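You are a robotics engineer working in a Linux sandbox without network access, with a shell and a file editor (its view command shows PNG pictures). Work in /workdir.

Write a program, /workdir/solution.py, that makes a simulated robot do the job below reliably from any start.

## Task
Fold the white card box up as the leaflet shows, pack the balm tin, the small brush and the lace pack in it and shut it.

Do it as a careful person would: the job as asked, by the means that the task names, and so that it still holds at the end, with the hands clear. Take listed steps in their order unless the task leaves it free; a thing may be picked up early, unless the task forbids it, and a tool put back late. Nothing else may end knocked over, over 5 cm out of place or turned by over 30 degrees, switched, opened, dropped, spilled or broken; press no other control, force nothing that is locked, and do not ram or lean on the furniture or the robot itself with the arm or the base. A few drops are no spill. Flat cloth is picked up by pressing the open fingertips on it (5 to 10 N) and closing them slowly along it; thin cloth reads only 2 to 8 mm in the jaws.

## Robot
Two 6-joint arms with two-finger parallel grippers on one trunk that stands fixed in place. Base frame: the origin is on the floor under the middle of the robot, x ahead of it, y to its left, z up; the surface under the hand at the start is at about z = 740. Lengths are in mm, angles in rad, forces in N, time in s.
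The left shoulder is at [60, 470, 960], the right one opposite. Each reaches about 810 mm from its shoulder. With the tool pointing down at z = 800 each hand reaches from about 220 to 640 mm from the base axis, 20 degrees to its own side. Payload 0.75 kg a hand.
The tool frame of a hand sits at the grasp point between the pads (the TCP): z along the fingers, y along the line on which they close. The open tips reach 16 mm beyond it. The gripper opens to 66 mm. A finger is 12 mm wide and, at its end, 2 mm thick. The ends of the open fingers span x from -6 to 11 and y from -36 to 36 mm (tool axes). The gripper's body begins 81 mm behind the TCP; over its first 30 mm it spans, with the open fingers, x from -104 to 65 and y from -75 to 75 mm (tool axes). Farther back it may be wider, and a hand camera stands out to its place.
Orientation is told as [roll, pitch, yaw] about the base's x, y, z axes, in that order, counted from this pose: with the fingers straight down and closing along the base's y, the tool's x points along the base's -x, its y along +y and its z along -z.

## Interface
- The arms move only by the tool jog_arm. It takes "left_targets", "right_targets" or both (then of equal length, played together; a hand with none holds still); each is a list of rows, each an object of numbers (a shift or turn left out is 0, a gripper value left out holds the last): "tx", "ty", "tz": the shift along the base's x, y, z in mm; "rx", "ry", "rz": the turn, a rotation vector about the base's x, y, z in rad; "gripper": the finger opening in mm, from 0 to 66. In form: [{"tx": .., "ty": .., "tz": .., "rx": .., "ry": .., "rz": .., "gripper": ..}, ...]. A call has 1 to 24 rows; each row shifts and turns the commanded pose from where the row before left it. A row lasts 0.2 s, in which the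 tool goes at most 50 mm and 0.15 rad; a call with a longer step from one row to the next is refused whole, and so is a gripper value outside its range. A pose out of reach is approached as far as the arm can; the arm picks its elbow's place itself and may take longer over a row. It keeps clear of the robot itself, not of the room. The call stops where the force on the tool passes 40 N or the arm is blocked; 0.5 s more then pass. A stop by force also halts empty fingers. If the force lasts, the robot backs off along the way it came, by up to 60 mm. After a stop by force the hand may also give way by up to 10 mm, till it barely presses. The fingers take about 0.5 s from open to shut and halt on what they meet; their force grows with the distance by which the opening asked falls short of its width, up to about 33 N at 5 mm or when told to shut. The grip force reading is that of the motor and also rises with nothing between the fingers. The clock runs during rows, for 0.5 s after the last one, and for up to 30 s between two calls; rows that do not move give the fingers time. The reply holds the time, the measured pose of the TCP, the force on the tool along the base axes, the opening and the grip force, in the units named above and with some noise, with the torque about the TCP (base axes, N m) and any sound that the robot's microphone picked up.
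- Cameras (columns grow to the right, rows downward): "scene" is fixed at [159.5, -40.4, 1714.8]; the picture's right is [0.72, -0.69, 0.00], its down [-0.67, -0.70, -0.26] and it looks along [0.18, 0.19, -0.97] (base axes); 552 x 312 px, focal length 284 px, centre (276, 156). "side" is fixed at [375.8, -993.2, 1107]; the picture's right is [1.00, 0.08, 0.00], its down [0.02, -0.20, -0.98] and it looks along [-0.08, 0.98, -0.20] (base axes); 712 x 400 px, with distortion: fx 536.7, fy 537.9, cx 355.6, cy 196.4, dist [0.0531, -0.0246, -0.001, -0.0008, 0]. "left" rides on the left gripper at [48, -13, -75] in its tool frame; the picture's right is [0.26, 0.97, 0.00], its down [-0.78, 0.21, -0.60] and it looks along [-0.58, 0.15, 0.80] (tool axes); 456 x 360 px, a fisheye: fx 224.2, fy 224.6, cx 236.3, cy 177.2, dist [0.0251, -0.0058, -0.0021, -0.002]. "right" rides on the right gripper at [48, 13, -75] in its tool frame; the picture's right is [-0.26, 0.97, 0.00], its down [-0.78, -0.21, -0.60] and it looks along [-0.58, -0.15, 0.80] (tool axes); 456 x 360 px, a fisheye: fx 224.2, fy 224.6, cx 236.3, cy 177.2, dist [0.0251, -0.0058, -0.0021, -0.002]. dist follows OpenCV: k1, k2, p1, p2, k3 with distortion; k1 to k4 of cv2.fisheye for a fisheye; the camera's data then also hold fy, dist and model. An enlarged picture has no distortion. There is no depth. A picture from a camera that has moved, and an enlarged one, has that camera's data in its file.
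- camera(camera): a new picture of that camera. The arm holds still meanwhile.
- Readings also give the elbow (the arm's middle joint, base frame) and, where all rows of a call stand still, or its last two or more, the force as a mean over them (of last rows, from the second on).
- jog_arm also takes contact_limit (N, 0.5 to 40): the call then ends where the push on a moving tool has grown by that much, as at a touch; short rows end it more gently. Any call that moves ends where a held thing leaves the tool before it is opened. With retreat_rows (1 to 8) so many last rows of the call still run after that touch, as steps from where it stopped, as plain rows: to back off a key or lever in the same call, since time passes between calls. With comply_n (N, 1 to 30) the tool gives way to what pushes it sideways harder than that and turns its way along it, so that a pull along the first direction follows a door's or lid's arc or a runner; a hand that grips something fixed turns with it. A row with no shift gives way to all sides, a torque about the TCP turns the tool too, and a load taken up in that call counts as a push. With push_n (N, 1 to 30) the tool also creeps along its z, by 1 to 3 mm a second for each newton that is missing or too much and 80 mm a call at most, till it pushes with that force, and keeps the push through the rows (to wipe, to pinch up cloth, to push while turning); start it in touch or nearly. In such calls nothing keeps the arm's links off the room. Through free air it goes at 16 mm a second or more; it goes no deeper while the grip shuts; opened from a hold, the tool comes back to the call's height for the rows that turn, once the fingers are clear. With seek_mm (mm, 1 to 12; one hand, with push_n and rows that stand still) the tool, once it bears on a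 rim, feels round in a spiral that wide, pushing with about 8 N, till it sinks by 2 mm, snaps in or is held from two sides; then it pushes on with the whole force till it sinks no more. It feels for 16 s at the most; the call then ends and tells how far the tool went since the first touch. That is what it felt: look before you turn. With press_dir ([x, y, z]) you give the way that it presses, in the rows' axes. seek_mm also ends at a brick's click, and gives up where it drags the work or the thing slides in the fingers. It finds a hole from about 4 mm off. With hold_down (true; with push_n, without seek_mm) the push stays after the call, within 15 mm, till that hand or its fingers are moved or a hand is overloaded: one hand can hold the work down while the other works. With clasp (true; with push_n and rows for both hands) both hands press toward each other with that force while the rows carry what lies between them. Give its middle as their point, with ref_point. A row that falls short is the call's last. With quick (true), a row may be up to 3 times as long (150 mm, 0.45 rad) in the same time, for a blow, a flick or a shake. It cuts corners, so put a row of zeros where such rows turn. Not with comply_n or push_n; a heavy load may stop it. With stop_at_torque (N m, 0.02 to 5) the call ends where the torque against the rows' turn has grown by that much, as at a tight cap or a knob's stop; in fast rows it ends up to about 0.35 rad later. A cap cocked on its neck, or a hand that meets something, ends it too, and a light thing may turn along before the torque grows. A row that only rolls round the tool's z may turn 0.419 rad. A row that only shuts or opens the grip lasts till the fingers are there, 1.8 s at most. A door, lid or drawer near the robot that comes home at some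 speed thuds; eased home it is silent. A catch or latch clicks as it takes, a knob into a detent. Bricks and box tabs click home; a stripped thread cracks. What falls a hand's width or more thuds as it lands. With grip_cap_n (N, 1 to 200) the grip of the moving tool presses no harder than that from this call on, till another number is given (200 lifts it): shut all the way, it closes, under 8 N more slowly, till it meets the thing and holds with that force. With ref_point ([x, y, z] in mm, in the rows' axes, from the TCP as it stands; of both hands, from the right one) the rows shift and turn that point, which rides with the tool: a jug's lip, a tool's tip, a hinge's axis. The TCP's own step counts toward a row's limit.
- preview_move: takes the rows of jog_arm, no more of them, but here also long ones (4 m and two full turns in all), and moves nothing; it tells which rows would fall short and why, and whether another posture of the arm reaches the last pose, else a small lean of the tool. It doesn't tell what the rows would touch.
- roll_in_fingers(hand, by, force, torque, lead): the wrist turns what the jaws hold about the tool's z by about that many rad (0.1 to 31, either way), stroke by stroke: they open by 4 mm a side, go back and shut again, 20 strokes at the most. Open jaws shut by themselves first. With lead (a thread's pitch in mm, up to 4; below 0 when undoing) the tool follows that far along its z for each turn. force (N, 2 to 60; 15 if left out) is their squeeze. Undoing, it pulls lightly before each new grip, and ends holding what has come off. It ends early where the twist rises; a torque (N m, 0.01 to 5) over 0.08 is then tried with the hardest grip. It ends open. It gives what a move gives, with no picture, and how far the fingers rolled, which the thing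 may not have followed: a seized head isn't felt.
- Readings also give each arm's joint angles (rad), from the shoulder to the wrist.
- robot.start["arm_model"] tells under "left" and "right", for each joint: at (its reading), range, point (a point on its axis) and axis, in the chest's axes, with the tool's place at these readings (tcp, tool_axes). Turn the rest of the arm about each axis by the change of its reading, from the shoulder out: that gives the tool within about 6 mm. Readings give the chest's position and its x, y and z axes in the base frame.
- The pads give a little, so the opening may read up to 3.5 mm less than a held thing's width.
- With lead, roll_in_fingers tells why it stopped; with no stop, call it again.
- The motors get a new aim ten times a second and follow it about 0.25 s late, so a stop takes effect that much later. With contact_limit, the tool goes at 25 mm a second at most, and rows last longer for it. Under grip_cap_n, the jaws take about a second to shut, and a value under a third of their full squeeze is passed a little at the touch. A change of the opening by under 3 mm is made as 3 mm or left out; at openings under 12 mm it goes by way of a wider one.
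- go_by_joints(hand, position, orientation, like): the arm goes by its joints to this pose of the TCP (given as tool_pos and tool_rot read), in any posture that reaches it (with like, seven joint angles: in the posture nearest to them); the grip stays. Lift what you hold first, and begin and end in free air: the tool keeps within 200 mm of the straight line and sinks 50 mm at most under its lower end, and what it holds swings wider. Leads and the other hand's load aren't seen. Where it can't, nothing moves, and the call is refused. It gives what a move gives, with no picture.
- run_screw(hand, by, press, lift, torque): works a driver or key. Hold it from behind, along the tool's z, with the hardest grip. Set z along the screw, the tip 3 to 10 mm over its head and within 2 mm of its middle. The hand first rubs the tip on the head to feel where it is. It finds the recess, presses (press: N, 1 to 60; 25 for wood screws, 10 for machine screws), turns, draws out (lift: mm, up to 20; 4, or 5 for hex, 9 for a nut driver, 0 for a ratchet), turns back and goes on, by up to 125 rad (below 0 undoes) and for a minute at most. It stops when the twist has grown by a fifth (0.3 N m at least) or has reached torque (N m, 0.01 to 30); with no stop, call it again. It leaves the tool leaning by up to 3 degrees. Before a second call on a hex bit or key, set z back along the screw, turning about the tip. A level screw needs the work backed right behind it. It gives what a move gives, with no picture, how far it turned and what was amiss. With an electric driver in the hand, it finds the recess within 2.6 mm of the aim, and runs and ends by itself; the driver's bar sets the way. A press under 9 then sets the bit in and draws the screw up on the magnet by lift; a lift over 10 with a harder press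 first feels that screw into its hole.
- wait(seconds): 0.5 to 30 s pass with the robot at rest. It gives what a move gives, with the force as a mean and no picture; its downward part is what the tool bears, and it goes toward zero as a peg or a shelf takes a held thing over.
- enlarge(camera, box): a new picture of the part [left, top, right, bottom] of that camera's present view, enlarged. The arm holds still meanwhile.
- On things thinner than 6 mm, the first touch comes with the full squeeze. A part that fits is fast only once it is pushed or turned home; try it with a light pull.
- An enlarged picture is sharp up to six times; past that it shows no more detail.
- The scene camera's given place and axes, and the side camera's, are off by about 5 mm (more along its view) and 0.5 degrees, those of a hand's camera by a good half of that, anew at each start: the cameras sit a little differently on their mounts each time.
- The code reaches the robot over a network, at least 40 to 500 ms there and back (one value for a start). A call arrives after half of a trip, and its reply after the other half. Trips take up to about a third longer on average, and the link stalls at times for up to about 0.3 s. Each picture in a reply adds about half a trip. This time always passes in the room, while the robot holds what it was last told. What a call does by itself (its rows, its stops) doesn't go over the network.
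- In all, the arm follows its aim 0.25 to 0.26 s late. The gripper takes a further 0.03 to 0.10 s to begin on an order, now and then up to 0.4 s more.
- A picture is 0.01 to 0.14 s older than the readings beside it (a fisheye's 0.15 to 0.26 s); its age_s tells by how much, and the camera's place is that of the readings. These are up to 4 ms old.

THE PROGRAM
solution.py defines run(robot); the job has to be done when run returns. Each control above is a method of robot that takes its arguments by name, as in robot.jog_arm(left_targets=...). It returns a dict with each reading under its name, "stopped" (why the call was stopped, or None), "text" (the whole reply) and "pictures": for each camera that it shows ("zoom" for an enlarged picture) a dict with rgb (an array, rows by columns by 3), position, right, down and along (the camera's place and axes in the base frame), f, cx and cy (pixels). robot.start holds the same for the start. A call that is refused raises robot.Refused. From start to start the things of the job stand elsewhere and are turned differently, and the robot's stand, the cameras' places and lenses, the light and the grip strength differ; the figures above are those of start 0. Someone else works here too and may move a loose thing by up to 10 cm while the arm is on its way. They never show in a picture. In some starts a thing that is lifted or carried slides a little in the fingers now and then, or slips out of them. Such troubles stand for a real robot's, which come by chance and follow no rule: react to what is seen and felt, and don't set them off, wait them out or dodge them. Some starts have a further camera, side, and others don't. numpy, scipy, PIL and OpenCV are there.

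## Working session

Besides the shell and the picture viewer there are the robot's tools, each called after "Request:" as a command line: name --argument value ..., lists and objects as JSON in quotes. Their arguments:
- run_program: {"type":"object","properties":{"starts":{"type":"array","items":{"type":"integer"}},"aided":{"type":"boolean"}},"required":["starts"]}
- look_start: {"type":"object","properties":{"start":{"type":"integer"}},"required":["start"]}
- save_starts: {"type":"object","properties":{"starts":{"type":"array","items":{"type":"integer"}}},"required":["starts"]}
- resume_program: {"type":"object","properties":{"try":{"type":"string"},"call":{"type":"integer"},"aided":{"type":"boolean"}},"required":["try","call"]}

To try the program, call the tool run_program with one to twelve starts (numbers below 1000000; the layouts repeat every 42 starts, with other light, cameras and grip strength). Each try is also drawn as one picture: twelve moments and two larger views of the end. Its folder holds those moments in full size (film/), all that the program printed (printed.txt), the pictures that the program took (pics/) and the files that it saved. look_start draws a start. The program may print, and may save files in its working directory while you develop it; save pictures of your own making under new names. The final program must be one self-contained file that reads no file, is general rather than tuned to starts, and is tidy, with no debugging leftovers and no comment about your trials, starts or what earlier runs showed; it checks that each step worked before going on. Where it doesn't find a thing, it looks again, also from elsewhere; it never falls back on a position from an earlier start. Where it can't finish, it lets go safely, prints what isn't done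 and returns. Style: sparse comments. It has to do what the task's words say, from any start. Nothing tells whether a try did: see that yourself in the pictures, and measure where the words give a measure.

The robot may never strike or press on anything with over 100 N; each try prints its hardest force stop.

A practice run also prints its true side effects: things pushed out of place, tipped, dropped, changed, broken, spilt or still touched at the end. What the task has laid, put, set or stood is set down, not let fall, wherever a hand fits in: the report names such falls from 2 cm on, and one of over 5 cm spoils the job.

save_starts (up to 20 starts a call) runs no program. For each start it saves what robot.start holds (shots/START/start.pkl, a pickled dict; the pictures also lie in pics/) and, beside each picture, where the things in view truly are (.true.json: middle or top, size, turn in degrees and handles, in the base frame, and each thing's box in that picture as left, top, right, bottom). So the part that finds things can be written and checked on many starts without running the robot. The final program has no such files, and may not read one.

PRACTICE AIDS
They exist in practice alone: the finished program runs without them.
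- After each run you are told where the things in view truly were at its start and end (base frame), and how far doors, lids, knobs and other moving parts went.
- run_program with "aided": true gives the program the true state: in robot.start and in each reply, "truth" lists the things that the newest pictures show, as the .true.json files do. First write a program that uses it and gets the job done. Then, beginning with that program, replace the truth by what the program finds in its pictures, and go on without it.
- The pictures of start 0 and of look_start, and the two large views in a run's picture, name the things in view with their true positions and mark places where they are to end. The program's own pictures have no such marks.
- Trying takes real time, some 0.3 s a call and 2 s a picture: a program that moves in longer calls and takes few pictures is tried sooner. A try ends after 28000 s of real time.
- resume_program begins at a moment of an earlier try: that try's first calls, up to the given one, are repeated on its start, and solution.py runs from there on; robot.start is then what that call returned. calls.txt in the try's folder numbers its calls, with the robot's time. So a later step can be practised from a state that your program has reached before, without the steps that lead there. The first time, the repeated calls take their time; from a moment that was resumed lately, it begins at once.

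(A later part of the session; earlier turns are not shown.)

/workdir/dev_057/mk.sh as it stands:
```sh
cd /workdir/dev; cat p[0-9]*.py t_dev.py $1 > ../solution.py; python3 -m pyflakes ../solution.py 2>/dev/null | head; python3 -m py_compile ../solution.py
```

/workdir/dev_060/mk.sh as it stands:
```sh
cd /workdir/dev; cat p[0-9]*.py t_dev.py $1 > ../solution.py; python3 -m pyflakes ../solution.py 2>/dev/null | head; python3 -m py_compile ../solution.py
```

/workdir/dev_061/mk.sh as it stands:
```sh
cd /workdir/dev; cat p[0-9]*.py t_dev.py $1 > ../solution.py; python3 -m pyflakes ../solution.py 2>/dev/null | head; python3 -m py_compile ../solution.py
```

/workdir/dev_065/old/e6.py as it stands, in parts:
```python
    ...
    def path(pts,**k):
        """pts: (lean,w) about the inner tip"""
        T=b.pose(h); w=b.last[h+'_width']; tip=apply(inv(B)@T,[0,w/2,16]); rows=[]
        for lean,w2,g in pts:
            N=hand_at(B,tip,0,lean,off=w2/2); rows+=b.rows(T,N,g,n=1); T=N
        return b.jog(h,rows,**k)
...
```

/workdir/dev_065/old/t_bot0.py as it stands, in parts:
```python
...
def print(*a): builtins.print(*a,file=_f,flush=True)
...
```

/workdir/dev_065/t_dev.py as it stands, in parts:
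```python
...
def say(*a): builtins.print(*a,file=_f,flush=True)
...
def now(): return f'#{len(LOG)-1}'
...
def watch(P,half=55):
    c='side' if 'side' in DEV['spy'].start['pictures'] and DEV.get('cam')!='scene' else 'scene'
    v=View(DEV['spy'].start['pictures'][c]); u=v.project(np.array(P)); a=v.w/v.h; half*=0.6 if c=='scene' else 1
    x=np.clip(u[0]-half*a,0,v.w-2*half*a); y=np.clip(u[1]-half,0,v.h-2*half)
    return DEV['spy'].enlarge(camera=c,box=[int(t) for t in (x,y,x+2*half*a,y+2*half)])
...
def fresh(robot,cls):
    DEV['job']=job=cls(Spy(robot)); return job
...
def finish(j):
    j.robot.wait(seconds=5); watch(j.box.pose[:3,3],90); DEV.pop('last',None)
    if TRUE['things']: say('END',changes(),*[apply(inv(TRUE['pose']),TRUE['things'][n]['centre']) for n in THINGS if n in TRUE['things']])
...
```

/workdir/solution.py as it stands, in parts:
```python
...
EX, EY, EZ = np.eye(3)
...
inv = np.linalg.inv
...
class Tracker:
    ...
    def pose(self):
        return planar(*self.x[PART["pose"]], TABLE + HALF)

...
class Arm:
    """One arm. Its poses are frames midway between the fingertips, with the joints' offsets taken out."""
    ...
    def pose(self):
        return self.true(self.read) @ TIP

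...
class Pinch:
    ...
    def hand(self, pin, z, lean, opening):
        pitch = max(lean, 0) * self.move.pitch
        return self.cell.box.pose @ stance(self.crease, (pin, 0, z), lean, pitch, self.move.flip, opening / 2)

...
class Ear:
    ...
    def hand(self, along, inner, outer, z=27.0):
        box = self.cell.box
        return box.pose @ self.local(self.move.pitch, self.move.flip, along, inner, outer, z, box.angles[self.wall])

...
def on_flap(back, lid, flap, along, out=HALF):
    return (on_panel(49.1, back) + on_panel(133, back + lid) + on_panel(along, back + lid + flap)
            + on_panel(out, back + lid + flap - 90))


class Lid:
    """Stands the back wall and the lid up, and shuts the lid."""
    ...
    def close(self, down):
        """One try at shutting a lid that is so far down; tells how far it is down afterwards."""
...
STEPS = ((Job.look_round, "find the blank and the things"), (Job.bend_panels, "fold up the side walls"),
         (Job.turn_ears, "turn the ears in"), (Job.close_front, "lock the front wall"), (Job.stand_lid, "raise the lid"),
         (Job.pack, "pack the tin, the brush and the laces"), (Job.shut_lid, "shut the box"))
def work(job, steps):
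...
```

View /tmp/m.png

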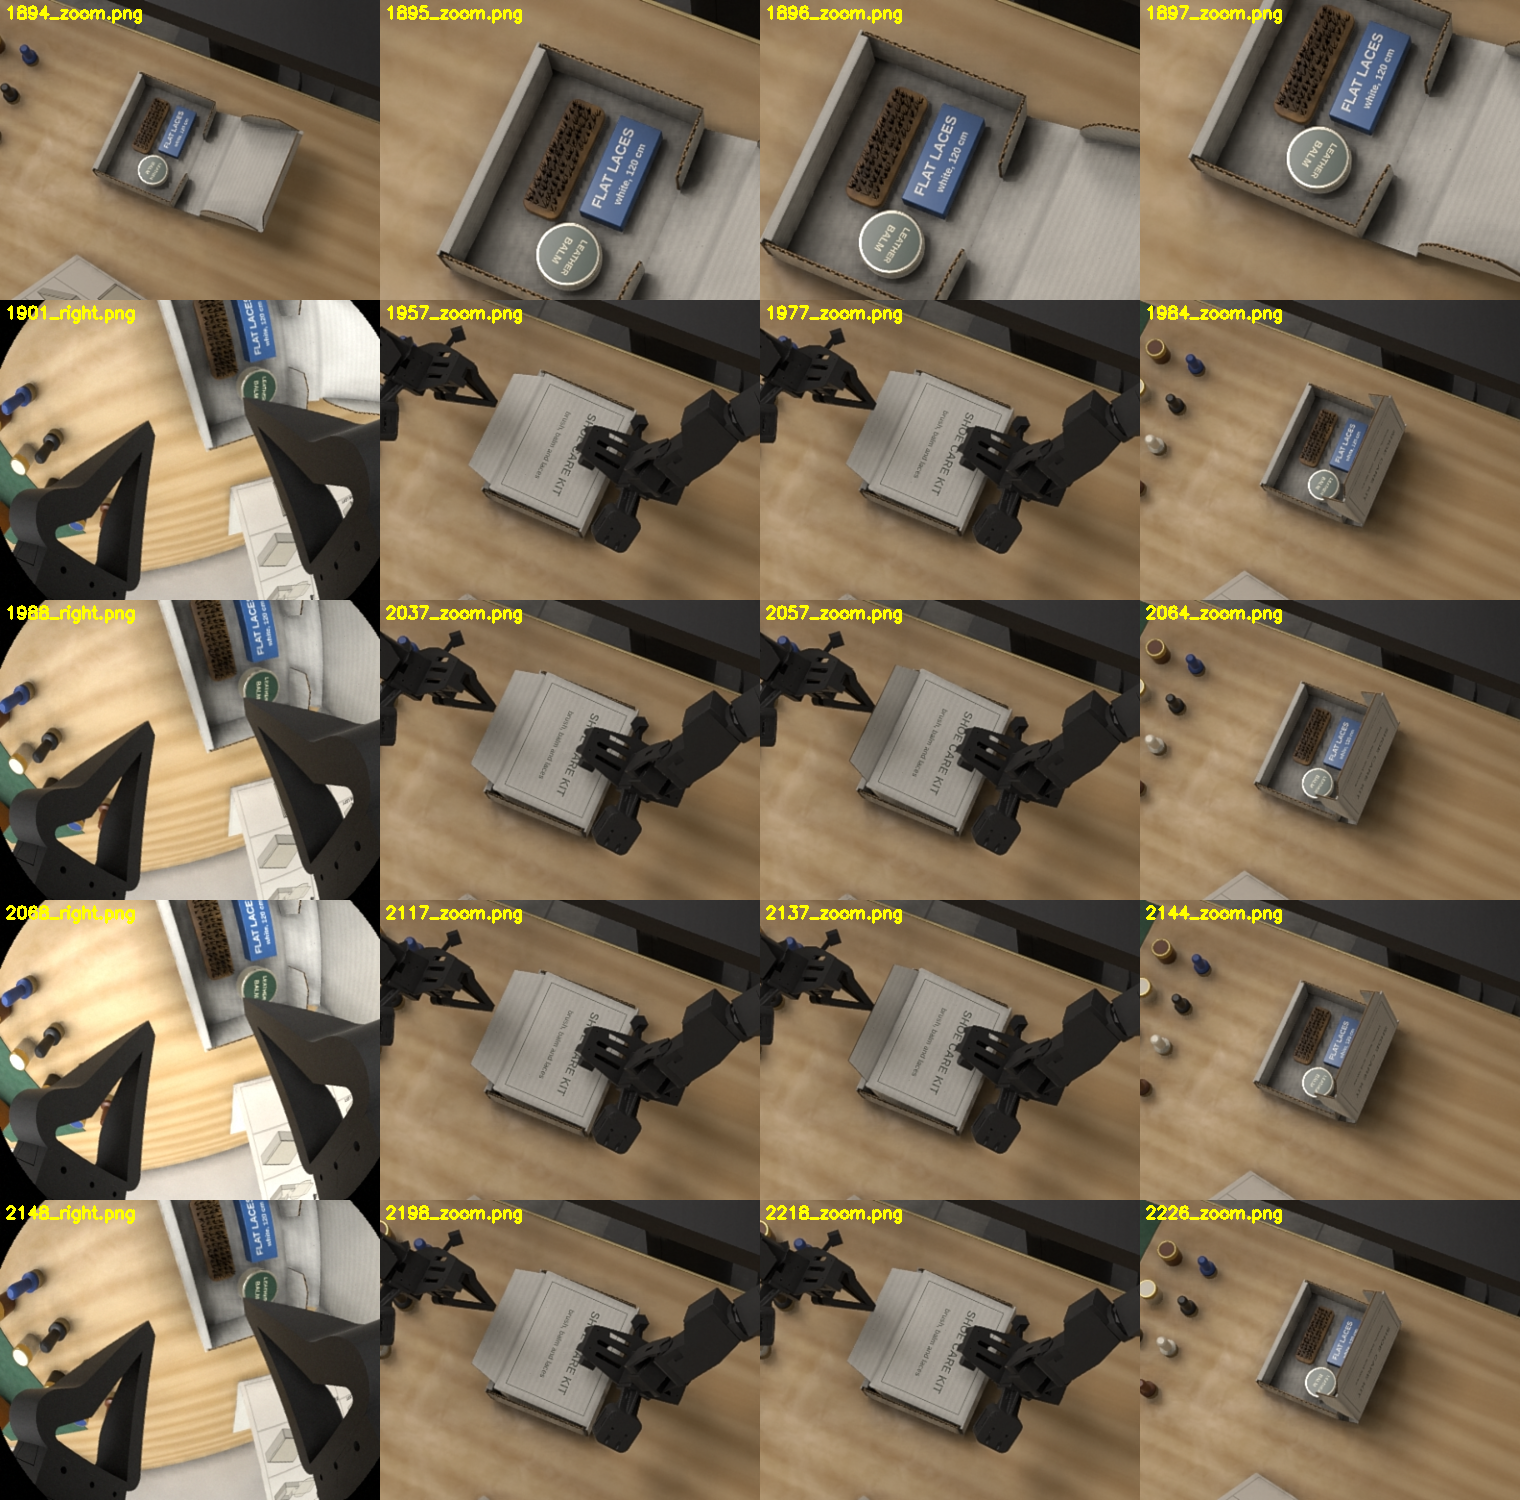

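```bash
cd /workdir/runs; python3 - <<'E'
import cv2, numpy as np, glob, os
ims=[]
for s in (40,41,126,127,128,129,130,131,132,134,135):
    fs = sorted(glob.glob(f'066_start{s}/pics/*.png'), key=lambda f:int(os.path.basename(f).split('_')[0]))
    print(s,[os.path.basename(f) for f in fs[-7:]])
    for f in (fs[-4],fs[-2],fs[-1]):
        im=cv2.imread(f); h,w=im.shape[:2]
        if 'zoom' in f: im=im[:, (w-int(h*1.27))//2:(w+int(h*1.27))//2]
        im=cv2.resize(im,(290,228)); cv2.putText(im,f"{s} "+os.path.basename(f),(5,18),0,0.5,(0,255,255),2); ims.append(im)
while len(ims)%6: ims.append(np.zeros_like(ims[0]))
cv2.imwrite('/tmp/m.png',np.vstack([np.hstack(ims[i:i+6]) for i in range(0,len(ims),6)]))
E
cat /workdir/dev/mk.sh; cat /workdir/dev/e2.py; cat /workdir/dev/t_dev.py; ls /workdir/dev
```

```text
40 ['1763_zoom.png', '1764_zoom.png', '1768_right.png', '1818_zoom.png', '1832_zoom.png', '1836_left.png', '1839_zoom.png']
41 ['1850_zoom.png', '1851_zoom.png', '1855_right.png', '1903_zoom.png', '1917_zoom.png', '1921_right.png', '1925_zoom.png']
126 ['1863_zoom.png', '1864_zoom.png', '1868_right.png', '1918_zoom.png', '1933_zoom.png', '1937_right.png', '1940_zoom.png']
127 ['1805_zoom.png', '1806_zoom.png', '1810_right.png', '1857_zoom.png', '1871_zoom.png', '1876_left.png', '1879_zoom.png']
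128 ['1722_zoom.png', '1723_zoom.png', '1727_right.png', '1777_zoom.png', '1791_zoom.png', '1795_right.png', '1798_zoom.png']
129 ['1867_zoom.png', '1868_zoom.png', '1872_right.png', '1922_zoom.png', '1936_zoom.png', '1940_left.png', '1943_zoom.png']
130 ['1944_zoom.png', '1945_zoom.png', '1949_right.png', '2002_zoom.png', '2016_zoom.png', '2020_left.png', '2023_zoom.png']
131 ['1834_zoom.png', '1835_zoom.png', '1839_right.png', '1888_zoom.png', '1902_zoom.png', '1906_left.png', '1909_zoom.png']
132 ['1874_zoom.png', '1875_zoom.png', '1879_right.png', '1927_zoom.png', '1941_zoom.png', '1945_left.png', '1948_zoom.png']
134 ['1988_zoom.png', '1989_zoom.png', '1993_right.png', '2042_zoom.png', '2056_zoom.png', '2060_left.png', '2063_zoom.png']
135 ['1681_zoom.png', '1682_zoom.png', '1686_right.png', '1732_zoom.png', '1746_zoom.png', '1750_right.png', '1753_zoom.png']
cd /workdir/dev; python3 mkf.py; cat final.py t_dev.py $1 > ../solution.py; python3 -m py_compile ../solution.py
@guarded
def run(robot):
    j=fresh(robot,Job); DEV['cam']='scene'
    work(j,STEPS); finish(j)
import pickle, builtins, atexit, os, glob, traceback
np.set_printoptions(precision=1, suppress=True, linewidth=200)
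LOG=[]; TRUE={'ang':{n:0.0 for n in HINGES},'things':{},'pose':np.eye(4),'tb':(0,0,0,0,0)}; DEV={'base':0}
_f=open('out.txt','w')
def say(*a): builtins.print(*a,file=_f,flush=True)
def save(): pickle.dump(LOG,open('log.pkl','wb'))
atexit.register(save)
SHORT={'white card box '+k:v for k,v in {'back wall':'back','lid':'lid','lid flap':'flap','front wall':'front','wall top':'top','inner wall':'inner','left side':'sideL','right side':'sideR','left front ear':'fearL','right front ear':'fearR','left back ear':'bearL','right back ear':'bearR','left lid wing':'wingL','right lid wing':'wingR'}.items()}
def now(): return f'#{len(LOG)-1}'
class Spy:
    def __init__(s,robot):
        s.r=robot; s.start=robot.start; s.Refused=robot.Refused; DEV.update(spy=s); s.take('start',{},robot.start)
    def take(s,name,k,rep):
        for t in rep.get('truth') or []:
            TRUE['things'][t['name']]=t
            if t['name'] in SHORT: TRUE['ang'][SHORT[t['name']]]=t['now']
            if t['name']=='white card box': TRUE['pose']=frame(turn(EZ,t['yaw']),[*t['centre'][:2],741.5]); TRUE['tb']=(*t['centre'],t['yaw'],t['tilt'])
        LOG.append((name,dict({x:y for x,y in rep.items() if x!='text'},kw=k,pictures=rep.get('pictures',{}),true=dict(pose=TRUE.get('pose'),ang=dict(TRUE['ang']),tb=TRUE.get('tb')))))
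        if rep.get('text') and 'heard' in rep['text']: say(now(),'TEXT',[l[:80] for l in rep['text'].split('\n') if 'heard' in l])
        if rep.get('stopped'): say(now(),'STOP',rep['stopped'][15:52])
        return rep
    def __getattr__(s,name): return lambda **k: s.take(name,k,getattr(s.r,name)(**k))
def which(robot):
    for f in glob.glob('/workdir/shots/*/start.pkl'):
        st=pickle.load(open(f,'rb'))
        if np.allclose(st['left_tool_pos'],robot.start['left_tool_pos'],atol=0.6) and np.allclose(st['right_tool_pos'],robot.start['right_tool_pos'],atol=0.6): return int(f.split('/')[-2])
def watch(P,half=55):
    c='side' if 'side' in DEV['spy'].start['pictures'] and DEV.get('cam')!='scene' else 'scene'
    v=View(DEV['spy'].start['pictures'][c]); u=v.project(np.array(P)); a=v.w/v.h; half*=0.6 if c=='scene' else 1
    x=np.clip(u[0]-half*a,0,v.w-2*half*a); y=np.clip(u[1]-half,0,v.h-2*half)
    return DEV['spy'].enlarge(camera=c,box=[int(t) for t in (x,y,x+2*half*a,y+2*half)])
def changes():
    A=TRUE['ang']; last=DEV.setdefault('last',{}); ch={k:v for k,v in A.items() if abs(v-last.get(k,0))>1.5}; last.update(ch)
    return ' '.join(f'{k}={v:.0f}' for k,v in ch.items())+' | '+' '.join('%.0f'%x for x in TRUE['tb'])
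_update=Tracker.update
def _logged(s,view,arm,*a,**k):
    before=s.x.copy(),s.cov.copy(); loose=[n for n in HINGES if s.doubt(n)>6]; ok=_update(s,view,arm,*a,**k); E=inv(TRUE['pose'])@s.pose
    LOG[-1][1]['fit']=(before,s.x.copy(),None if arm is None else (arm.hand,arm.joints,arm.lens,arm.mount))
    T=TRUE['ang']; aided=bool(TRUE['things'])
    bad=[f"{n} {s.angles[n]:.0f}/{T[n]:.0f}?{s.doubt(n):.0f}" for n in HINGES if aided and abs(s.angles[n]-T[n])>max(7,2.5*s.doubt(n))]
    if not ok or DEV.get('looks') or (bad and bad!=DEV.get('bad')): say(now(),'look',arm.hand[0] if arm else 's','ok' if ok else 'BAD',f'{s.matched.sum()}/{s.visible.sum()}','err %.0f %.0f %.0f'%(*E[:2,3],yaw_of(E)) if aided else '',*bad)
    DEV['bad']=bad
    return ok
Tracker.update=_logged
def _state(s): return {k:v for k,v in s.__dict__.items() if k!='robot'}
class _P(pickle.Pickler):
    def persistent_id(s,o): return o.__name__ if isinstance(o,type) and globals().get(o.__name__) is o and o.__module__==Cell.__module__ else None
    def reducer_override(s,o):
        if type(o).__module__==Cell.__module__ and not isinstance(o,type) and hasattr(o,'__dict__') and not callable(o): return (object.__new__,(type(o),),_state(o))
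        return NotImplemented
def mark(tag):
    n=DEV['base']+len(LOG)-1; say('MARK',tag,n)
    with open(f'mark_{tag}.pkl','wb') as f: _P(f).dump(dict(job=DEV['job'],call=n,true=TRUE,start=DEV['spy'].start))
def fresh(robot,cls):
    DEV['job']=job=cls(Spy(robot)); return job
def resume(robot,path):
    class U(pickle.Unpickler):
        def persistent_load(s,n): return globals()[n]
    d=U(open(glob.glob('/workdir/runs/'+path)[0],'rb')).load(); job=DEV['job']=d['job']; DEV['base']=d['call']; TRUE.update(d['true'])
    job.robot=Spy(robot); job.robot.start=d['start']
    for a in job.arms: a.__dict__.setdefault("clicks",0); a.robot=job.robot; a.offsets=job.box.x[PART[a.hand]]
    job.__dict__.setdefault('cleared',dict(job.things))
    return job
def finish(j):
    j.robot.wait(seconds=5); watch(j.box.pose[:3,3],90); DEV.pop('last',None)
    if TRUE['things']: say('END',changes(),*[apply(inv(TRUE['pose']),TRUE['things'][n]['centre']) for n in THINGS if n in TRUE['things']])
def hook(cls,name,after):
    f=getattr(cls,name)
    def g(s,*a,**k):
        n=now(); r=f(s,*a,**k); after(s,a,r,n); return r
    setattr(cls,name,g)
def tell(cls,*names):
    for name in names: hook(cls,name,lambda s,a,r,n,name=name: say(n,now(),name,getattr(s,'name',''),*[x for x in a if isinstance(x,str)],'' if r is None else r,'|',changes()))
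def where(name):
    t=TRUE['things'].get(name); return t and (apply(inv(TRUE['pose']),t['centre']).round(),round(t['yaw']-yaw_of(TRUE['pose'])),round(t['tilt']))
_find=Patch.find
def _f2(s,*a):
    r=_find(s,*a); DEV['q']=max(DEV.get('q',0),r[1]); return r
Patch.find=_f2
def _spotted(s,a,r,n):
    q=DEV.pop('q',0); t=TRUE['things'].get(a[0]); P=s.cell.things[a[0]]
    if q<0.6 or t and np.hypot(*(P[:2,3]-t['centre'][:2]))>12: say(now(),'spot',a[0][:5],a[2].hand[0] if a[2] else 's',a[3],'q%.2f'%q,fmt(P),'err %.0f %.0f'%(*(P[:2,3]-t['centre'][:2]),) if t else '')
def _round(s,a,r,n): DEV.setdefault('rounds',[n]).append('%.0f'%s.angle)
def _folded(s,a,r,n): say(s.name,*DEV.pop('rounds',[]),'-> %.0f'%r,now(),'|',changes()); mark(s.name)
def _brought(s,a,r,n): say(n,now(),'bring',a[0].hand[0],r,'dz %.0f'%(a[0].pose[2,3]-a[1][2,3]))
hook(Carrier,'spot',_spotted); hook(Pinch,'lift',_round); hook(Pinch,'bend',_round); hook(Pinch,'fold',_folded)
hook(Carrier,'bring',_brought); hook(Carrier,'carry',lambda s,a,r,n: say(n,now(),'carry',a[0],r,where(a[0]),'|',changes()))
hook(Cell,'shift',lambda s,a,r,n: say(n,now(),'shift',fmt(a[0]),'|',changes())); hook(Ear,'fold',lambda s,a,r,n: mark(s.name))
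hook(Job,'let_go',lambda s,a,r,n: say('STUCK',traceback.format_exc()[-700:]))
tell(Ear,'start','sweep'); tell(Front,'lift_wall','raise_wall','roll_over','lock'); tell(Cell,'seen_by_hand')
tell(Lid,'draw_up','raise_lid','tuck_flap','seat','angle_seen')
def _marked(step,tag):
    def g(job): step(job); mark(tag)
    return g
STEPS=[(_marked(step,tag),what) for (step,what),tag in zip(STEPS,'cal bent ears front stood packed shut'.split())]
def fmt(T): return '(%.0f %.0f %.0f)'%(*T[:2,3],yaw_of(T))
def guarded(f):
    def run(robot):
        try: f(robot)
        except BaseException: say(traceback.format_exc()[-900:])
        save()
    return run
__pycache__
chk.py
d1.py
d10.py
d11.py
d12.py
d13.py
d14.py
d15.py
d16.py
d17.py
d18.py
d19.py
d2.py
d20.py
d21.py
d22.py
d23.py
d24.py
d25.py
d26.py
d27.py
d28.py
d29.py
d3.py
d30.py
d31.py
d32.py
d33.py
d34.py
d35.py
d36.py
d37.py
d4.py
d40.py
d41.py
d42.py
d43.py
d44.py
d45.py
d46.py
d47.py
d48.py
d49.py
d5.py
d50.py
d51.py
d52.py
d53.py
d54.py
d55.py
d56.py
d57.sh
d58.py
d59.py
d6.py
d60.py
d61.py
d62.py
d63.py
d64.py
d65.py
d66.py
d7.py
d8.py
d9.py
d_lay.py
e1.py
e2.py
e3.py
e4.py
ed.py
f.sh
final.py
last.sh
lg.py
lib.py
mk.sh
mkf.py
mont.py
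o.sh
old
ov.py
p10_core.py
p15_kin.py
p20_blank.py
p30_view.py
p35_track.py
p38_bench.py
p40_arm.py
p45_body.py
p60_cell.py
p64_things.py
p70_fold.py
p72_front.py
p74_lid.py
p90_job.py
pl.py
show.py
t_dev.py
t_draw.py
tips.py
```

View /tmp/m.png

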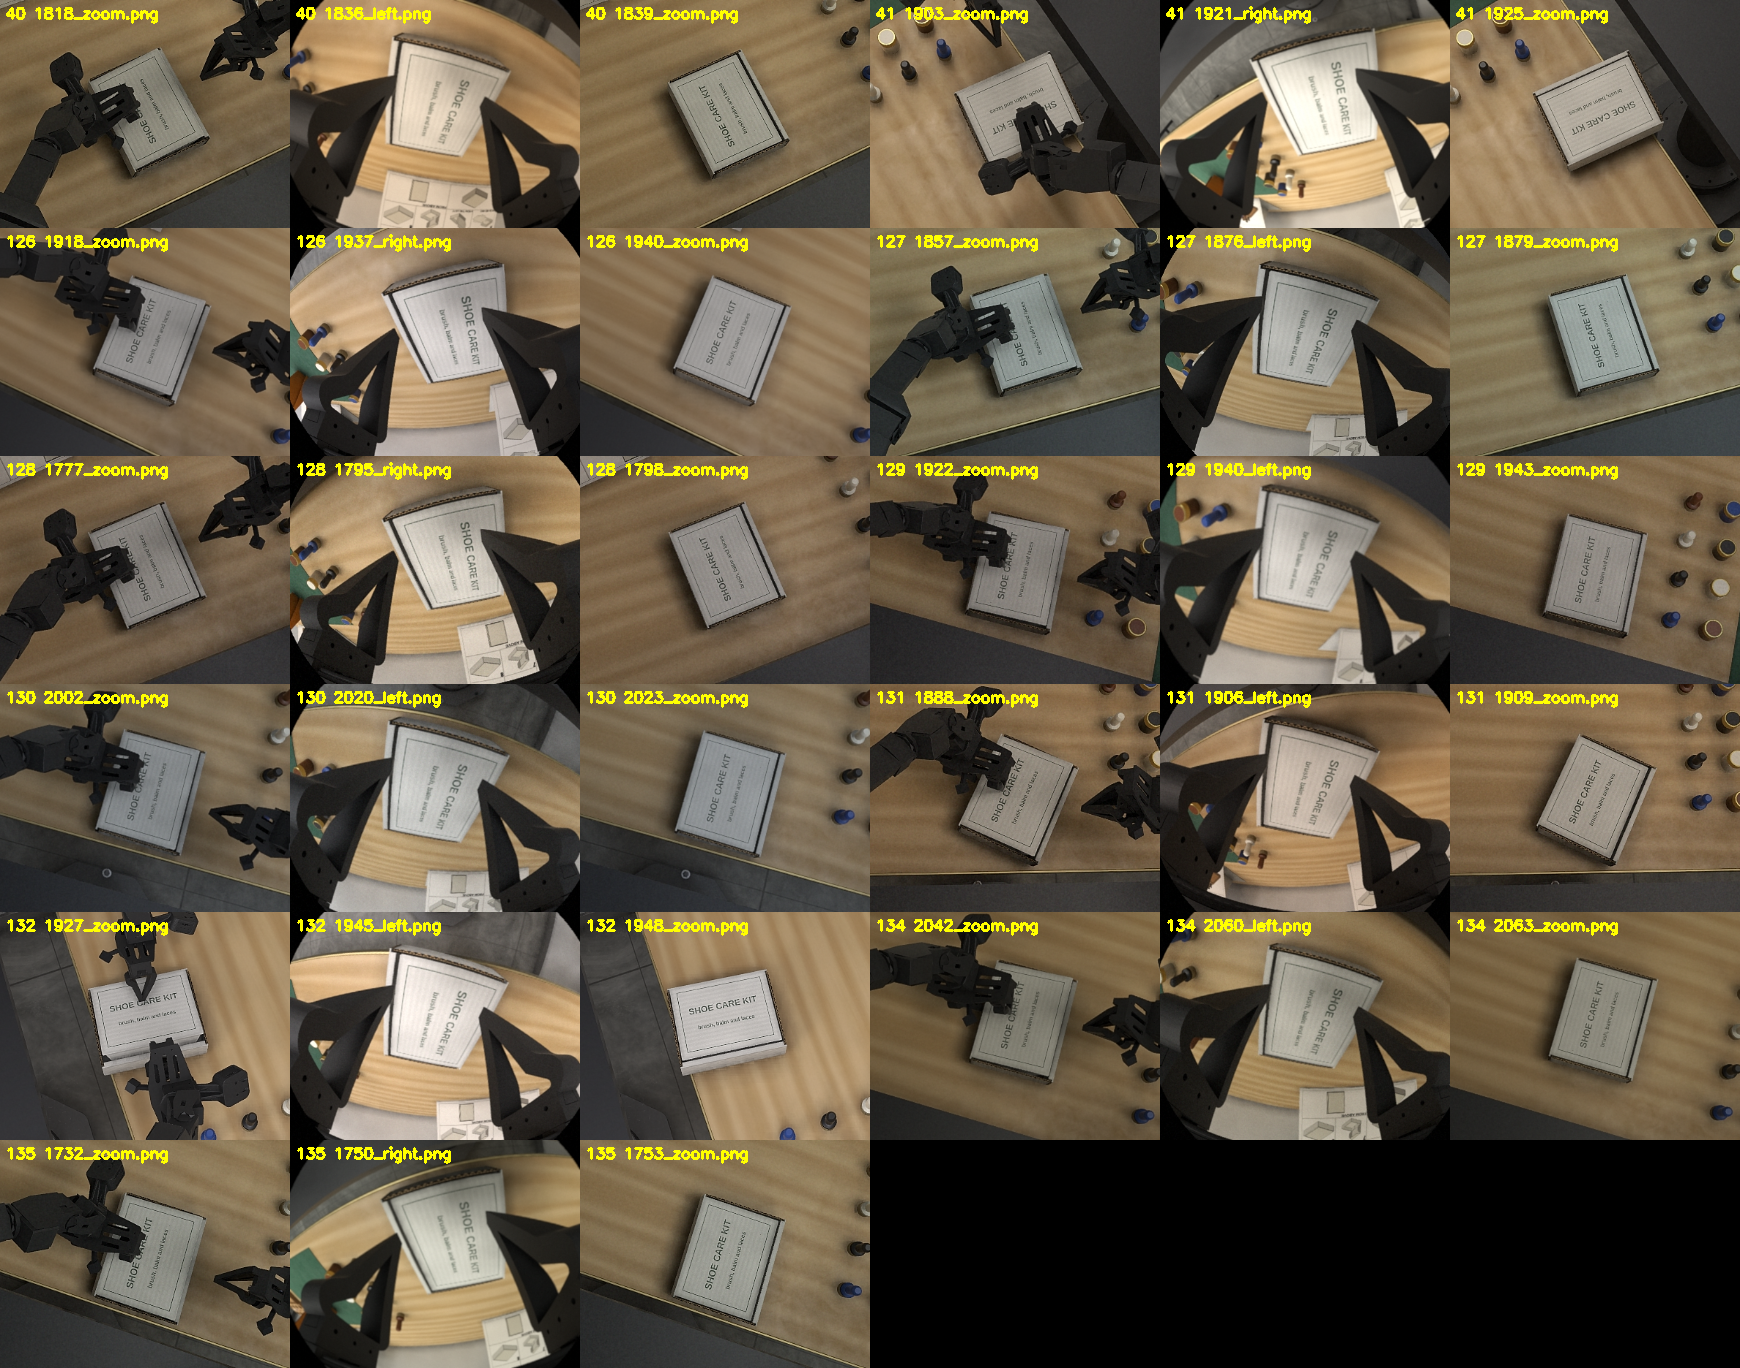

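```bash
cd /workdir/dev; sed -n 300,588p final.py; cat e4.py; cat /workdir/runs/066_start133/pics/1901_right.json; ls /workdir/runs/066_start133/film
```

```text
        self.pose = frame(axes, pic["position"])
        self.focal = vec(pic["f"], pic.get("fy", pic["f"]))
        self.centre = vec(pic["cx"], pic["cy"]) - 0.5
        self.dist = np.asarray(pic["dist"], float) if pic.get("model") == "fisheye" else None
        self.colour = cv2.GaussianBlur(self.rgb.astype(np.float32), (0, 0), 0.6)
        self.grey = self.colour.mean(-1)

    def pixel(self, P):
        """Camera coordinates to pixels."""
        if self.dist is None:
            return P[..., :2] / np.maximum(P[..., 2:], 1.0) * self.focal + self.centre
        r = np.maximum(np.hypot(P[..., 0], P[..., 1]), 1e-9)
        a = np.arctan2(r, P[..., 2]).clip(0, 1.4)
        bent = a * np.polyval([*self.dist[::-1], 1], a * a)
        return P[..., :2] * (bent / r)[..., None] * self.focal + self.centre

    def project(self, P):
        return self.pixel(apply(inv(self.pose), P))

    def inside(self, uv, margin=2):
        ok = (uv >= margin).all(-1) & (uv[..., 0] < self.w - 1 - margin) & (uv[..., 1] < self.h - 1 - margin)
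        if self.dist is not None:
            ok &= np.linalg.norm(uv - self.centre, axis=-1) < 236 - margin
        return ok

    def fingers(self):
        """Where a hand's camera sees the robot."""
        if self.dist is None:
            return np.zeros_like(self.grey)
        dull = np.ptp(self.colour, axis=-1) < 8 + 0.25 * self.grey
        dark = cv2.morphologyEx((dull & (self.grey < 0.45 * np.percentile(self.grey, 90))).astype(np.uint8),
                                cv2.MORPH_OPEN, disc(2))
        parts = cv2.connectedComponents(dark)[1]
        return cv2.dilate((np.isin(parts, parts[-1]) * dark).astype(np.float32), disc(4))

    def normals(self, C, P, along, off):
        """Pixels of edge points, with the picture's normals there; C takes the points to camera coordinates."""
        uv = self.pixel(apply(C, P))
        t = unit_rows(self.pixel(apply(C, P + 0.1 * along)) - uv)
        n = np.stack([t[:, 1], -t[:, 0]], 1)
        return uv, n * np.sign((n * (self.pixel(apply(C, P + 0.1 * off)) - uv)).sum(1))[:, None]


def finger_outline(opening):
    """Points on the fingers' outline in the tool frame, with tangent and outward direction."""
    P, along, off = [], [], []
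    for s in (-1, 1):
        y = s * (opening / 2 + 0.35)
        far, near, outer = vec(-1.89, y, 16), vec(7.74, y, 16), vec(7.74, y + s * 2.77, 16)
        for start, way, span, count, outward in (
                (far, vec(-0.351, s * 0.095, -1), (2, 50), 20, -EX), (near, far - near, (0.15, 0.85), 6, EZ),
                (outer, vec(0.216, s * 0.391, -1), (2, 22), 12, s * EY)):
            P += [start + k * way for k in np.linspace(*span, count)]
            along += [way] * count
            off += [outward] * count
    return np.array(P), np.array(along), np.array(off)


def find_mount(view, lens, opening):
    """The hand camera's true frame on the tool, from where it sees the fingers; None if they don't stand out."""
    outline, spread, x = finger_outline(opening), vec(3, 3, 3, 0.01, 0.01, 0.01), np.zeros(6)

    def mount(x):
        return frame(rot(x[3:]), x[:3]) @ lens

    def misses(x):
        return ((found - view.pixel(apply(inv(mount(x)), outline[0]))) * n).sum(1) * strong
    for reach in (14, 10, 6, 4, 3, 2, 2):
        uv, n = view.normals(inv(mount(x)), *outline)
        steps = np.arange(-reach - 1, reach + 1.01, 0.25)
        profile = sample(view.grey, uv[:, None] + steps[:, None] * n[:, None])
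        rise, at = profile[:, 8:] - profile[:, :-8], steps[4:-4]
        best = (rise * np.exp(-0.5 * (at / reach) ** 2) / (profile[:, :-8] + 10) ** 0.7).argmax(1)
        weight = np.maximum(rise, 0) ** 3 * (abs(at - at[best][:, None]) < 1.6) + 1e-9
        found, strong = uv + (weight @ at / weight.sum(1))[:, None] * n, rise[np.arange(len(uv)), best] > 12
        x = least_squares(lambda x: np.r_[misses(x) / max(0.3, reach / 5), x / spread], x, x_scale=spread,
                          loss="cauchy", max_nfev=20).x
    return mount(x) if (strong & (abs(misses(x)) < 0.5)).mean() > 0.75 else None


def whiteness(view):
    """1 on the card's faces, 0 on wood and cut edges, nan on the robot."""
    warm = (view.colour[..., 0] - view.colour[..., 2]) / (view.grey + 6)
    level = np.percentile(view.grey, 90)
    white = np.percentile(warm[view.grey > 0.6 * level], 8) + 0.04
    shade = view.grey / (cv2.morphologyEx(view.grey, cv2.MORPH_CLOSE, disc(5)) + 1)
    image = (1 - (warm - white) / 0.45).clip(0, 1) * ((shade - 0.35) / 0.55).clip(0, 1)
    dark = (view.grey < 0.36 * level) & ((warm < white + 0.25) | (view.grey < 0.15 * level))
    image[cv2.dilate(cv2.morphologyEx(dark.astype(np.uint8), cv2.MORPH_OPEN, disc(3)), disc(2)) > 0] = np.nan
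    return image.astype(np.float32)


class Evidence:
    """For each direction and pixel, how much speaks for an end of the card near by."""

    def __init__(self, view):
        self.view, self.white, self.layers, steps = view, whiteness(view), {}, []
        for angle in np.arange(8) * np.pi / 8:
            n, t = 1.7 * vec(np.cos(angle), np.sin(angle)), 2 * vec(np.sin(angle), -np.cos(angle))
            a, b, c, d = (cv2.warpAffine(self.white, np.c_[np.eye(2), by], (view.w, view.h),
                                         borderMode=cv2.BORDER_REPLICATE) for by in (n + t, n - t, t - n, -t - n))
            steps.append((a + b - c - d) / 2)
        steps = np.array(steps + [-step for step in steps])
        self.known = ~np.isnan(steps) & view.inside(np.stack(np.meshgrid(np.arange(view.w), np.arange(view.h)), -1), 3)
        self.steps = np.nan_to_num(steps).clip(0, 0.6)

    def score(self, uv, n, slack=2):
        if slack not in self.layers:
            self.layers[slack] = self.known * np.array(
                [(cv2.dilate(step, disc(slack)) + cv2.dilate(step, disc(slack // 2))) / 2 - 0.22 for step in self.steps])
        layer = np.round(np.arctan2(n[:, 1], n[:, 0]) * 8 / np.pi).astype(int) % 16
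        ij = np.round(uv).astype(int)
        return self.layers[slack][layer, ij[..., 1].clip(0, self.view.h - 1), ij[..., 0].clip(0, self.view.w - 1)].sum(-1)


PART = {"left": slice(0, 6), "right": slice(6, 12), "scene": slice(12, 18), "pose": slice(18, 21),
        "hinges": slice(21, 35), "wobble": slice(35, 41)}
JOINT_DOUBT = np.radians([1.5, 0.7, 0.7, 3.5, 2.5, 3.0])


class Tracker:
    """Kalman filter over the joints' and the scene camera's offsets, the box's place and its creases' angles."""

    def __init__(self):
        self.x = np.zeros(41)
        self.cov = np.diag(np.r_[JOINT_DOUBT, JOINT_DOUBT, 5, 5, 8, [0.009] * 3, [1] * 3, [0.3] * 14, [1] * 6] ** 2)

    @property
    def pose(self):
        return planar(*self.x[PART["pose"]], TABLE + HALF)

    @property
    def angles(self):
        return dict(zip(HINGES, self.x[PART["hinges"]]))

    def doubt(self, name):
        i = PART["hinges"].start + HINGES.index(name)
        return np.sqrt(self.cov[i, i])

    def reset(self, part, value, spread):
        self.x[part], self.cov[part], self.cov[:, part] = value, 0, 0
        self.cov[part, part] = np.diag(np.square(spread))

    def expect(self, name, angle, spread):
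        i = PART["hinges"].start + HINGES.index(name)
        self.reset(slice(i, i + 1), angle, [spread])

    def moved(self, far=10.0, angle=4.0, to=None):
        to = self.pose if to is None else to
        self.reset(PART["pose"], (*to[:2, 3], yaw_of(to)), (far, far, angle))

    def shaken(self, names, spread):
        for name in names:
            self.expect(name, self.angles[name], np.hypot(self.doubt(name), spread))

    def camera(self, given, arm):
        """The camera's true frame, and how it shifts and turns with each entry of the state."""
        moves = np.zeros((6, len(self.x)))
        if arm is None:
            offset = self.x[PART["scene"]]
            T = frame(rot(offset[3:]) @ given[:3, :3], given[:3, 3] + offset[:3])
            centres = [("scene", T[:3, 3])]
        else:
            T, centres = arm.true(given @ inv(arm.lens)) @ arm.mount, []
            _, axes, points = chain(arm.hand, arm.joints + arm.offsets)
            moves[:, PART[arm.hand]] = np.vstack([np.cross(points, axes).T, axes.T])
        wobble, pivot = self.x[PART["wobble"]], apply(T, 100 * EZ)
        for part, centre in centres + [("wobble", pivot)]:
            moves[:, PART[part]] = np.block([[np.eye(3), np.cross(centre, np.eye(3)).T], [np.zeros((3, 3)), np.eye(3)]])
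        spin = np.radians(1) * np.r_[np.cross(self.pose[:3, 3], EZ), EZ]
        moves[:, PART["pose"]] = -np.c_[np.eye(6)[:, :2], spin]
        return frame(p=wobble[:3]) @ about(rot(wobble[3:]), pivot) @ T, moves

    def search_pose(self, evidence, camera, spread):
        view = evidence.view
        mm = np.linalg.norm(camera[:3, 3] - self.pose[:3, 3]) / view.focal[0]
        firm = np.ones(len(NAMES), bool)
        for name in HINGES:
            firm[carried_by(name)] &= self.doubt(name) < 8
        reach, start = 2.5 * spread, self.x[PART["pose"]].copy()
        while True:
            step = max(reach[0] / 12, 2.5 * mm)
            C = inv(camera) @ self.pose
            *border, panel = card_borders(panel_frames(self.angles), inv(C)[:3, 3], view.focal[0])
            P, along, off = (v[firm[panel]][::2] for v in border)
            shifts = grid(*[np.arange(-reach[0], reach[0] + 1, step)] * 2, [0])
            best = (-np.inf,)
            for yaw in np.arange(-reach[2], reach[2] + 0.1, step / 3):
                place = self.x[PART["pose"]] + yaw * EZ
                C = inv(camera) @ planar(*place, TABLE + HALF)
                uv = view.pixel(apply(C, P) + (shifts @ camera[:3, :3])[:, None])
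                score = evidence.score(uv, view.normals(C, P, along, off)[1], int(np.clip(0.8 * step / mm, 2, 12)))
                score = score - 0.2 * (((place + shifts - start) / spread) ** 2).sum(1)
                best = max(best, (score.max(), *(place + shifts[score.argmax()])))
            self.x[PART["pose"]] = best[1:]
            if step <= 2.5 * mm:
                return
            reach = 1.6 * vec(step, step, step / 3)

    def search_hinges(self, evidence, camera):
        loose = [name for name in HINGES if self.doubt(name) > 3]
        view, C, start = evidence.view, inv(camera) @ self.pose, self.angles
        for name in loose * (2 if len(loose) > 1 else 1):
            scores, spread = [], self.doubt(name)
            lowest = max(-15 if "ear" in name else -1, start[name] - 3 * spread)
            for angle in np.arange(lowest, min(115, start[name] + 3 * spread), 2.5):
                border = card_borders(panel_frames({**self.angles, name: angle}), inv(C)[:3, 3], view.focal[0])
                score = evidence.score(*view.normals(C, *border[:3]))
                scores.append((score - 0.3 * ((angle - start[name]) / spread) ** 2, angle))
            self.x[PART["hinges"].start + HINGES.index(name)] = max(scores, default=(0, start[name]))[1]

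    def measure(self, view, white, camera, moves, reach):
        """Distances from the model's borders to the picture's, and how the state changes them."""
        frames, C = panel_frames(self.angles), inv(camera) @ self.pose
        P, along, off, panel = card_borders(frames, inv(C)[:3, 3], view.focal[0])
        uv, n = view.normals(C, P, along, off)
        steps = np.arange(-reach - 2, reach + 2.01, 0.5)
        profile = sum(sample(white, (uv + k * n[:, ::-1] * (1, -1))[:, None] + steps[:, None] * n[:, None])
                      for k in (-1.5, 0, 1.5)) / 3
        drop, at = profile[:, :-5] - profile[:, 5:], steps[:-5] + 1.25
        open_to_view = view.inside(uv, 4) & ~np.isnan(drop[:, abs(at) < 2]).any(1)
        drop = np.nan_to_num(drop)
        best = (drop.clip(0, 0.6) * np.exp(-0.5 * (at / reach) ** 2) + 0.2 * drop).argmax(1)
        weight = drop.clip(0) ** 3 * (abs(at - at[best][:, None]) < 1.6) + 1e-9
        found = open_to_view & (drop[np.arange(len(P)), best] > 0.2)
        W = apply(self.pose, P)
        g = np.stack([((view.pixel(apply(inv(camera), W + 0.01 * e)) - uv) * n).sum(1) * 100 for e in np.eye(3)], 1)
        A = -np.hstack([g, np.cross(W, g)]) @ moves
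        for k, name in enumerate(HINGES):
            F, (_, point, axis, _) = self.pose @ frames[k + 1], PANELS[name]
            swing = np.cross(F[:3, :3] @ vec(*axis, 0), W - apply(F, (*point, 0)))
            A[:, PART["hinges"].start + k] = np.isin(panel, carried_by(name)) * (swing * g).sum(1) * np.radians(1)
        return A[found], (weight @ at / weight.sum(1))[found], panel[found], panel[open_to_view]

    def fit(self, evidence, arm):
        """The state and its covariance fitted to a picture, with each panel's matched and visible border points."""
        view, before = evidence.view, self.x.copy()
        camera, moves = self.camera(view.pose, arm)
        spread = np.sqrt(np.diag(moves @ self.cov @ moves.T))
        lever = np.c_[np.eye(3), np.cross(np.eye(3), self.pose[:3, 3]).T] @ moves
        far = np.sqrt(np.diag(lever @ self.cov @ lever.T)[:2].max())
        rough = np.degrees(spread[3:5].max()) > 1
        if far > 2.5:
            self.search_pose(evidence, camera, vec(far, far, np.degrees(spread[5])))
        self.search_hinges(evidence, camera)
        trust = inv(self.cov)
        for reach in (24, 16, 10, 7) * int(rough) + (5, 4, 3, 2):
            A, y, found, visible = self.measure(view, evidence.white, *self.camera(view.pose, arm), reach)
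            change = np.zeros(len(before))
            for k in range(5):
                scale = max(0.7, reach / (1.5 + k))
                weight = 1 / (2.5 * scale * (1 + ((y - A @ change) / scale) ** 2)) ** 2
                H = A.T @ (A * weight[:, None]) + trust
                change = np.linalg.solve(H, A.T @ (weight * y) - trust @ (self.x - before))
            self.x += change
        fitted, self.x[:] = self.x.copy(), before
        return fitted, inv(H), *(np.bincount(p, minlength=len(NAMES)) for p in (found[abs(y - A @ change) < 1.2], visible))

    def update(self, view, arm, share=0.6):
        """Takes in a picture, unless the outline doesn't match it. Panels that alone don't match are sought afresh."""
        self.reset(PART["wobble"], 0, vec(0.6, 0.6, 0.6, 0.004, 0.004, 0.004))
        evidence, before = Evidence(view), (self.x.copy(), self.cov.copy())
        best = _, _, matched, visible = self.fit(evidence, arm)
        astray = [n for n in HINGES if n != "top" and matched[INDEX[n]] < 0.45 * visible[INDEX[n]] - 3]
        if 0 < len(astray) < 5:
            for name in astray:
                self.expect(name, self.angles[name], 12 if name[:3] in ("sid", "fro") else 35)
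            again = self.fit(evidence, arm)
            if again[2].sum() > matched.sum() + 6 and (again[3] - again[2]).sum() < (visible - matched).sum() - 6:
                best = again
        self.matched, self.visible = best[2:]
        good = self.matched.sum() >= max(35, (share - 0.1 * (self.angles["front"] > 80)) * self.visible.sum())
        good &= max(best[0][PART["hinges"]][HINGES.index(name)] for name in ("back", "front", "sideL", "sideR")) < 102
        self.x[:], self.cov = best[:2] if good else before
        return good

    def decide(self, view, arm, *guesses):
        """Takes in a picture with the set of angles (and their spreads) that fits it best."""
        before, results = (self.x.copy(), self.cov.copy()), []
        for guess in guesses:
            self.x[:], self.cov = before[0], before[1].copy()
            for name, (angle, spread) in guess.items():
                self.expect(name, angle, spread)
            good = self.update(view, arm)
            results.append((good, good * (2 * self.matched.sum() - self.visible.sum()), self.x.copy(), self.cov))
        good, _, self.x[:], self.cov = max(results, key=lambda result: result[:2])
        return good


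tell(Lid,'roll_off_wall'); tell(Job,'repack')
@guarded
def run(robot):
    j=fresh(robot,Job); DEV['cam']='scene'; h=int(abs(robot.start['left_tool_pos'][0])*10)
    def closer(s,a,r,n):
        name=list(THINGS)[h%3]; P=s.look_closer(name,card_polygons(s.box.pose,s.box.angles)); DEV.pop('q',0)
        say(now(),'closer',name,fmt(P),fmt(s.things[name]))
    hook(Cell,'chart',closer)
    if h%4==0:
        say('FORCED'); f=Lid.roll_off_wall; g=Carrier.is_packed
        def once(s,pin):
            Lid.roll_off_wall=f; f(s,pin); DEV['off']=2; return False
        def off(s,name,slack=0.0):
            if name=='balm tin' and DEV.get('off',0)>0: DEV['off']-=1; return False
            return g(s,name,slack)
        Lid.roll_off_wall=once; Carrier.is_packed=off
    work(j,STEPS); finish(j)
{"position": [328.5, -87.0, 964.1], "right": [0.3021, 0.9359, 0.1811], "down": [0.7193, -0.3484, 0.601], "along": [0.6256, -0.0514, -0.7785], "f": 224.2, "cx": 236.3, "cy": 177.2, "fy": 224.6, "dist": [0.0251, -0.0058, -0.0021, -0.002], "model": "fisheye", "age_s": 0.179}00_0s.png
01_60s.png
02_127s.png
03_259s.png
04_490s.png
05_746s.png
06_919s.png
07_1254s.png
08_1710s.png
09_2218s.png
10_2459s.png
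11_2850s.png
```

```bash
cd /workdir/dev; cp /workdir/solution.py /workdir/solution_066.py; ls /workdir/runs/066_start133/pics | head -8; cat > e5.py <<'E'
def spy_tuck():
    f=Lid.tuck_flap
    def g(s,push,tuck,reach):
        say(now(),'TUCK',reach,'pitch/flip',push.pitch,push.flip,tuck.pitch,tuck.flip)
        send=Arm.send
        def sent(a,rows,**k):
            r=send(a,rows,**k); watch(s.cell.box.pose[:3,3]+50*EZ,45)
            K=inv(TRUE['pose']@Lid.CREASE); A=TRUE['ang']; B=inv(s.cell.box.pose@Lid.CREASE)
            say(now(),a.hand[0],'tip',(K@a.pose)[:3,3],'bel',(B@a.pose)[:3,3],'w%.0f'%a.width,'F',a.force,'b%.0f l%.0f f%.0f'%(A['back'],A['lid'],A['flap']),'crease',on_flap(A['back'],A['lid'],0,0,0)[::2],'edge',on_flap(A['back'],A['lid'],A['flap'],40.4,0)[::2])
            return r
        Arm.send=sent
        try: return f(s,push,tuck,reach)
        finally: Arm.send=send
    Lid.tuck_flap=g
spy_tuck()
@guarded
def run(robot):
    j=fresh(robot,Job)
    work(j,STEPS[:-1]); Lid(j).close(0); finish(j)
E
sh mk.sh e5.py
```

```text
000_left.json
000_left.png
000_right.json
000_right.png
000_scene.json
000_scene.png
000_side.json
000_side.png
```

Request:
run_program --starts '[133]' --aided true

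```text
start 133: the program ran to its end; ended at 2306 s after 1858 calls; force stops 2, the hardest at 40 N; side effects: none; picture: runs/067_start133/film.png
truly, at the start (base frame, mm): white card box middle [449.0, 195.0, 741.0], turned 36.0 degrees; balm tin middle [445.0, -172.0, 750.0], turned 89.0 degrees; white card box inside top [448.0, 196.0, 743.0], turned 36.0 degrees; small brush middle [483.0, -71.0, 750.0], turned 123.0 degrees; lace pack middle [332.0, -185.0, 749.0], turned -142.0 degrees; blue cream dauber middle [320.0, -285.0, 769.0], turned -90.0 degrees; black cream dauber middle [395.0, -285.0, 769.0], turned -90.0 degrees; white cream dauber middle [470.0, -285.0, 769.0], turned -90.0 degrees; white card box left front ear middle [413.0, 48.0, 741.0], turned to -0.0 degrees (shut 90.0, open 0.0); brown cream jar middle [320.0, -355.0, 760.0], turned -90.0 degrees; white cream jar middle [395.0, -355.0, 760.0], turned -90.0 degrees; white card box left back ear middle [299.0, 204.0, 741.0], turned to 0.0 degrees (shut 90.0, open 0.0); white card box left side middle [356.0, 126.0, 741.0], turned to 0.0 degrees (shut 90.0, open 0.0); brown cream dauber middle [545.0, -285.0, 769.0], turned -90.0 degrees; black cream jar middle [470.0, -355.0, 760.0], turned -90.0 degrees; white card box left lid wing middle [252.0, 286.0, 741.0], turned to 0.0 degrees (shut 90.0, open 0.0)
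truly, at the end (base frame, mm): white card box middle [360.0, 8.0, 741.0], turned -5.0 degrees; balm tin middle [408.0, 13.0, 753.0], turned 49.0 degrees; white card box inside top [360.0, 10.0, 743.0], turned -5.0 degrees; small brush middle [336.0, -20.0, 753.0], turned -4.0 degrees; lace pack middle [334.0, 32.0, 752.0], turned 176.0 degrees; brown cream jar middle [320.0, -355.0, 760.0], turned -90.0 degrees; white cream jar middle [395.0, -355.0, 760.0], turned -90.0 degrees; blue cream dauber middle [320.0, -285.0, 769.0], turned -90.0 degrees; black cream dauber middle [395.0, -285.0, 769.0], turned -90.0 degrees; black cream jar middle [470.0, -355.0, 760.0], turned -90.0 degrees; white cream dauber middle [470.0, -285.0, 769.0], turned -90.0 degrees
truly, parts that move: white card box left front ear turns from 90 (shut) to 0 (open) degrees: -0 at the start, -15.9 to 167.2 on the way, 89.6 at the end; white card box left back ear turns from 90 (shut) to 0 (open) degrees: 0 at the start, -15.9 to 166.3 on the way, 88.7 at the end; white card box left side turns from 90 (shut) to 0 (open) degrees: 0 at the start, 0 to 141.9 on the way, 89.3 at the end; white card box left lid wing turns from 90 (shut) to 0 (open) degrees: 0 at the start, 0 to 172 on the way, 93.7 at the end; white card box lid flap turns from 90 (shut) to 0 (open) degrees: 0 at the start, -37.3 to 126.8 on the way, -6.5 at the end; white card box inner wall turns from 90 (shut) to 0 (open) degrees: -0 at the start, -2.8 to 122.6 on the way, 101.8 at the end; white card box lid turns from 90 (shut) to 0 (open) degrees: -0 at the start, -0.2 to 92.8 on the way, 52.7 at the end; white card box right lid wing turns from 90 (shut) to 0 (open) degrees: 0 at the start, 0 to 160.2 on the way, 88.4 at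 the end
The box is folded, packed and shut.
```

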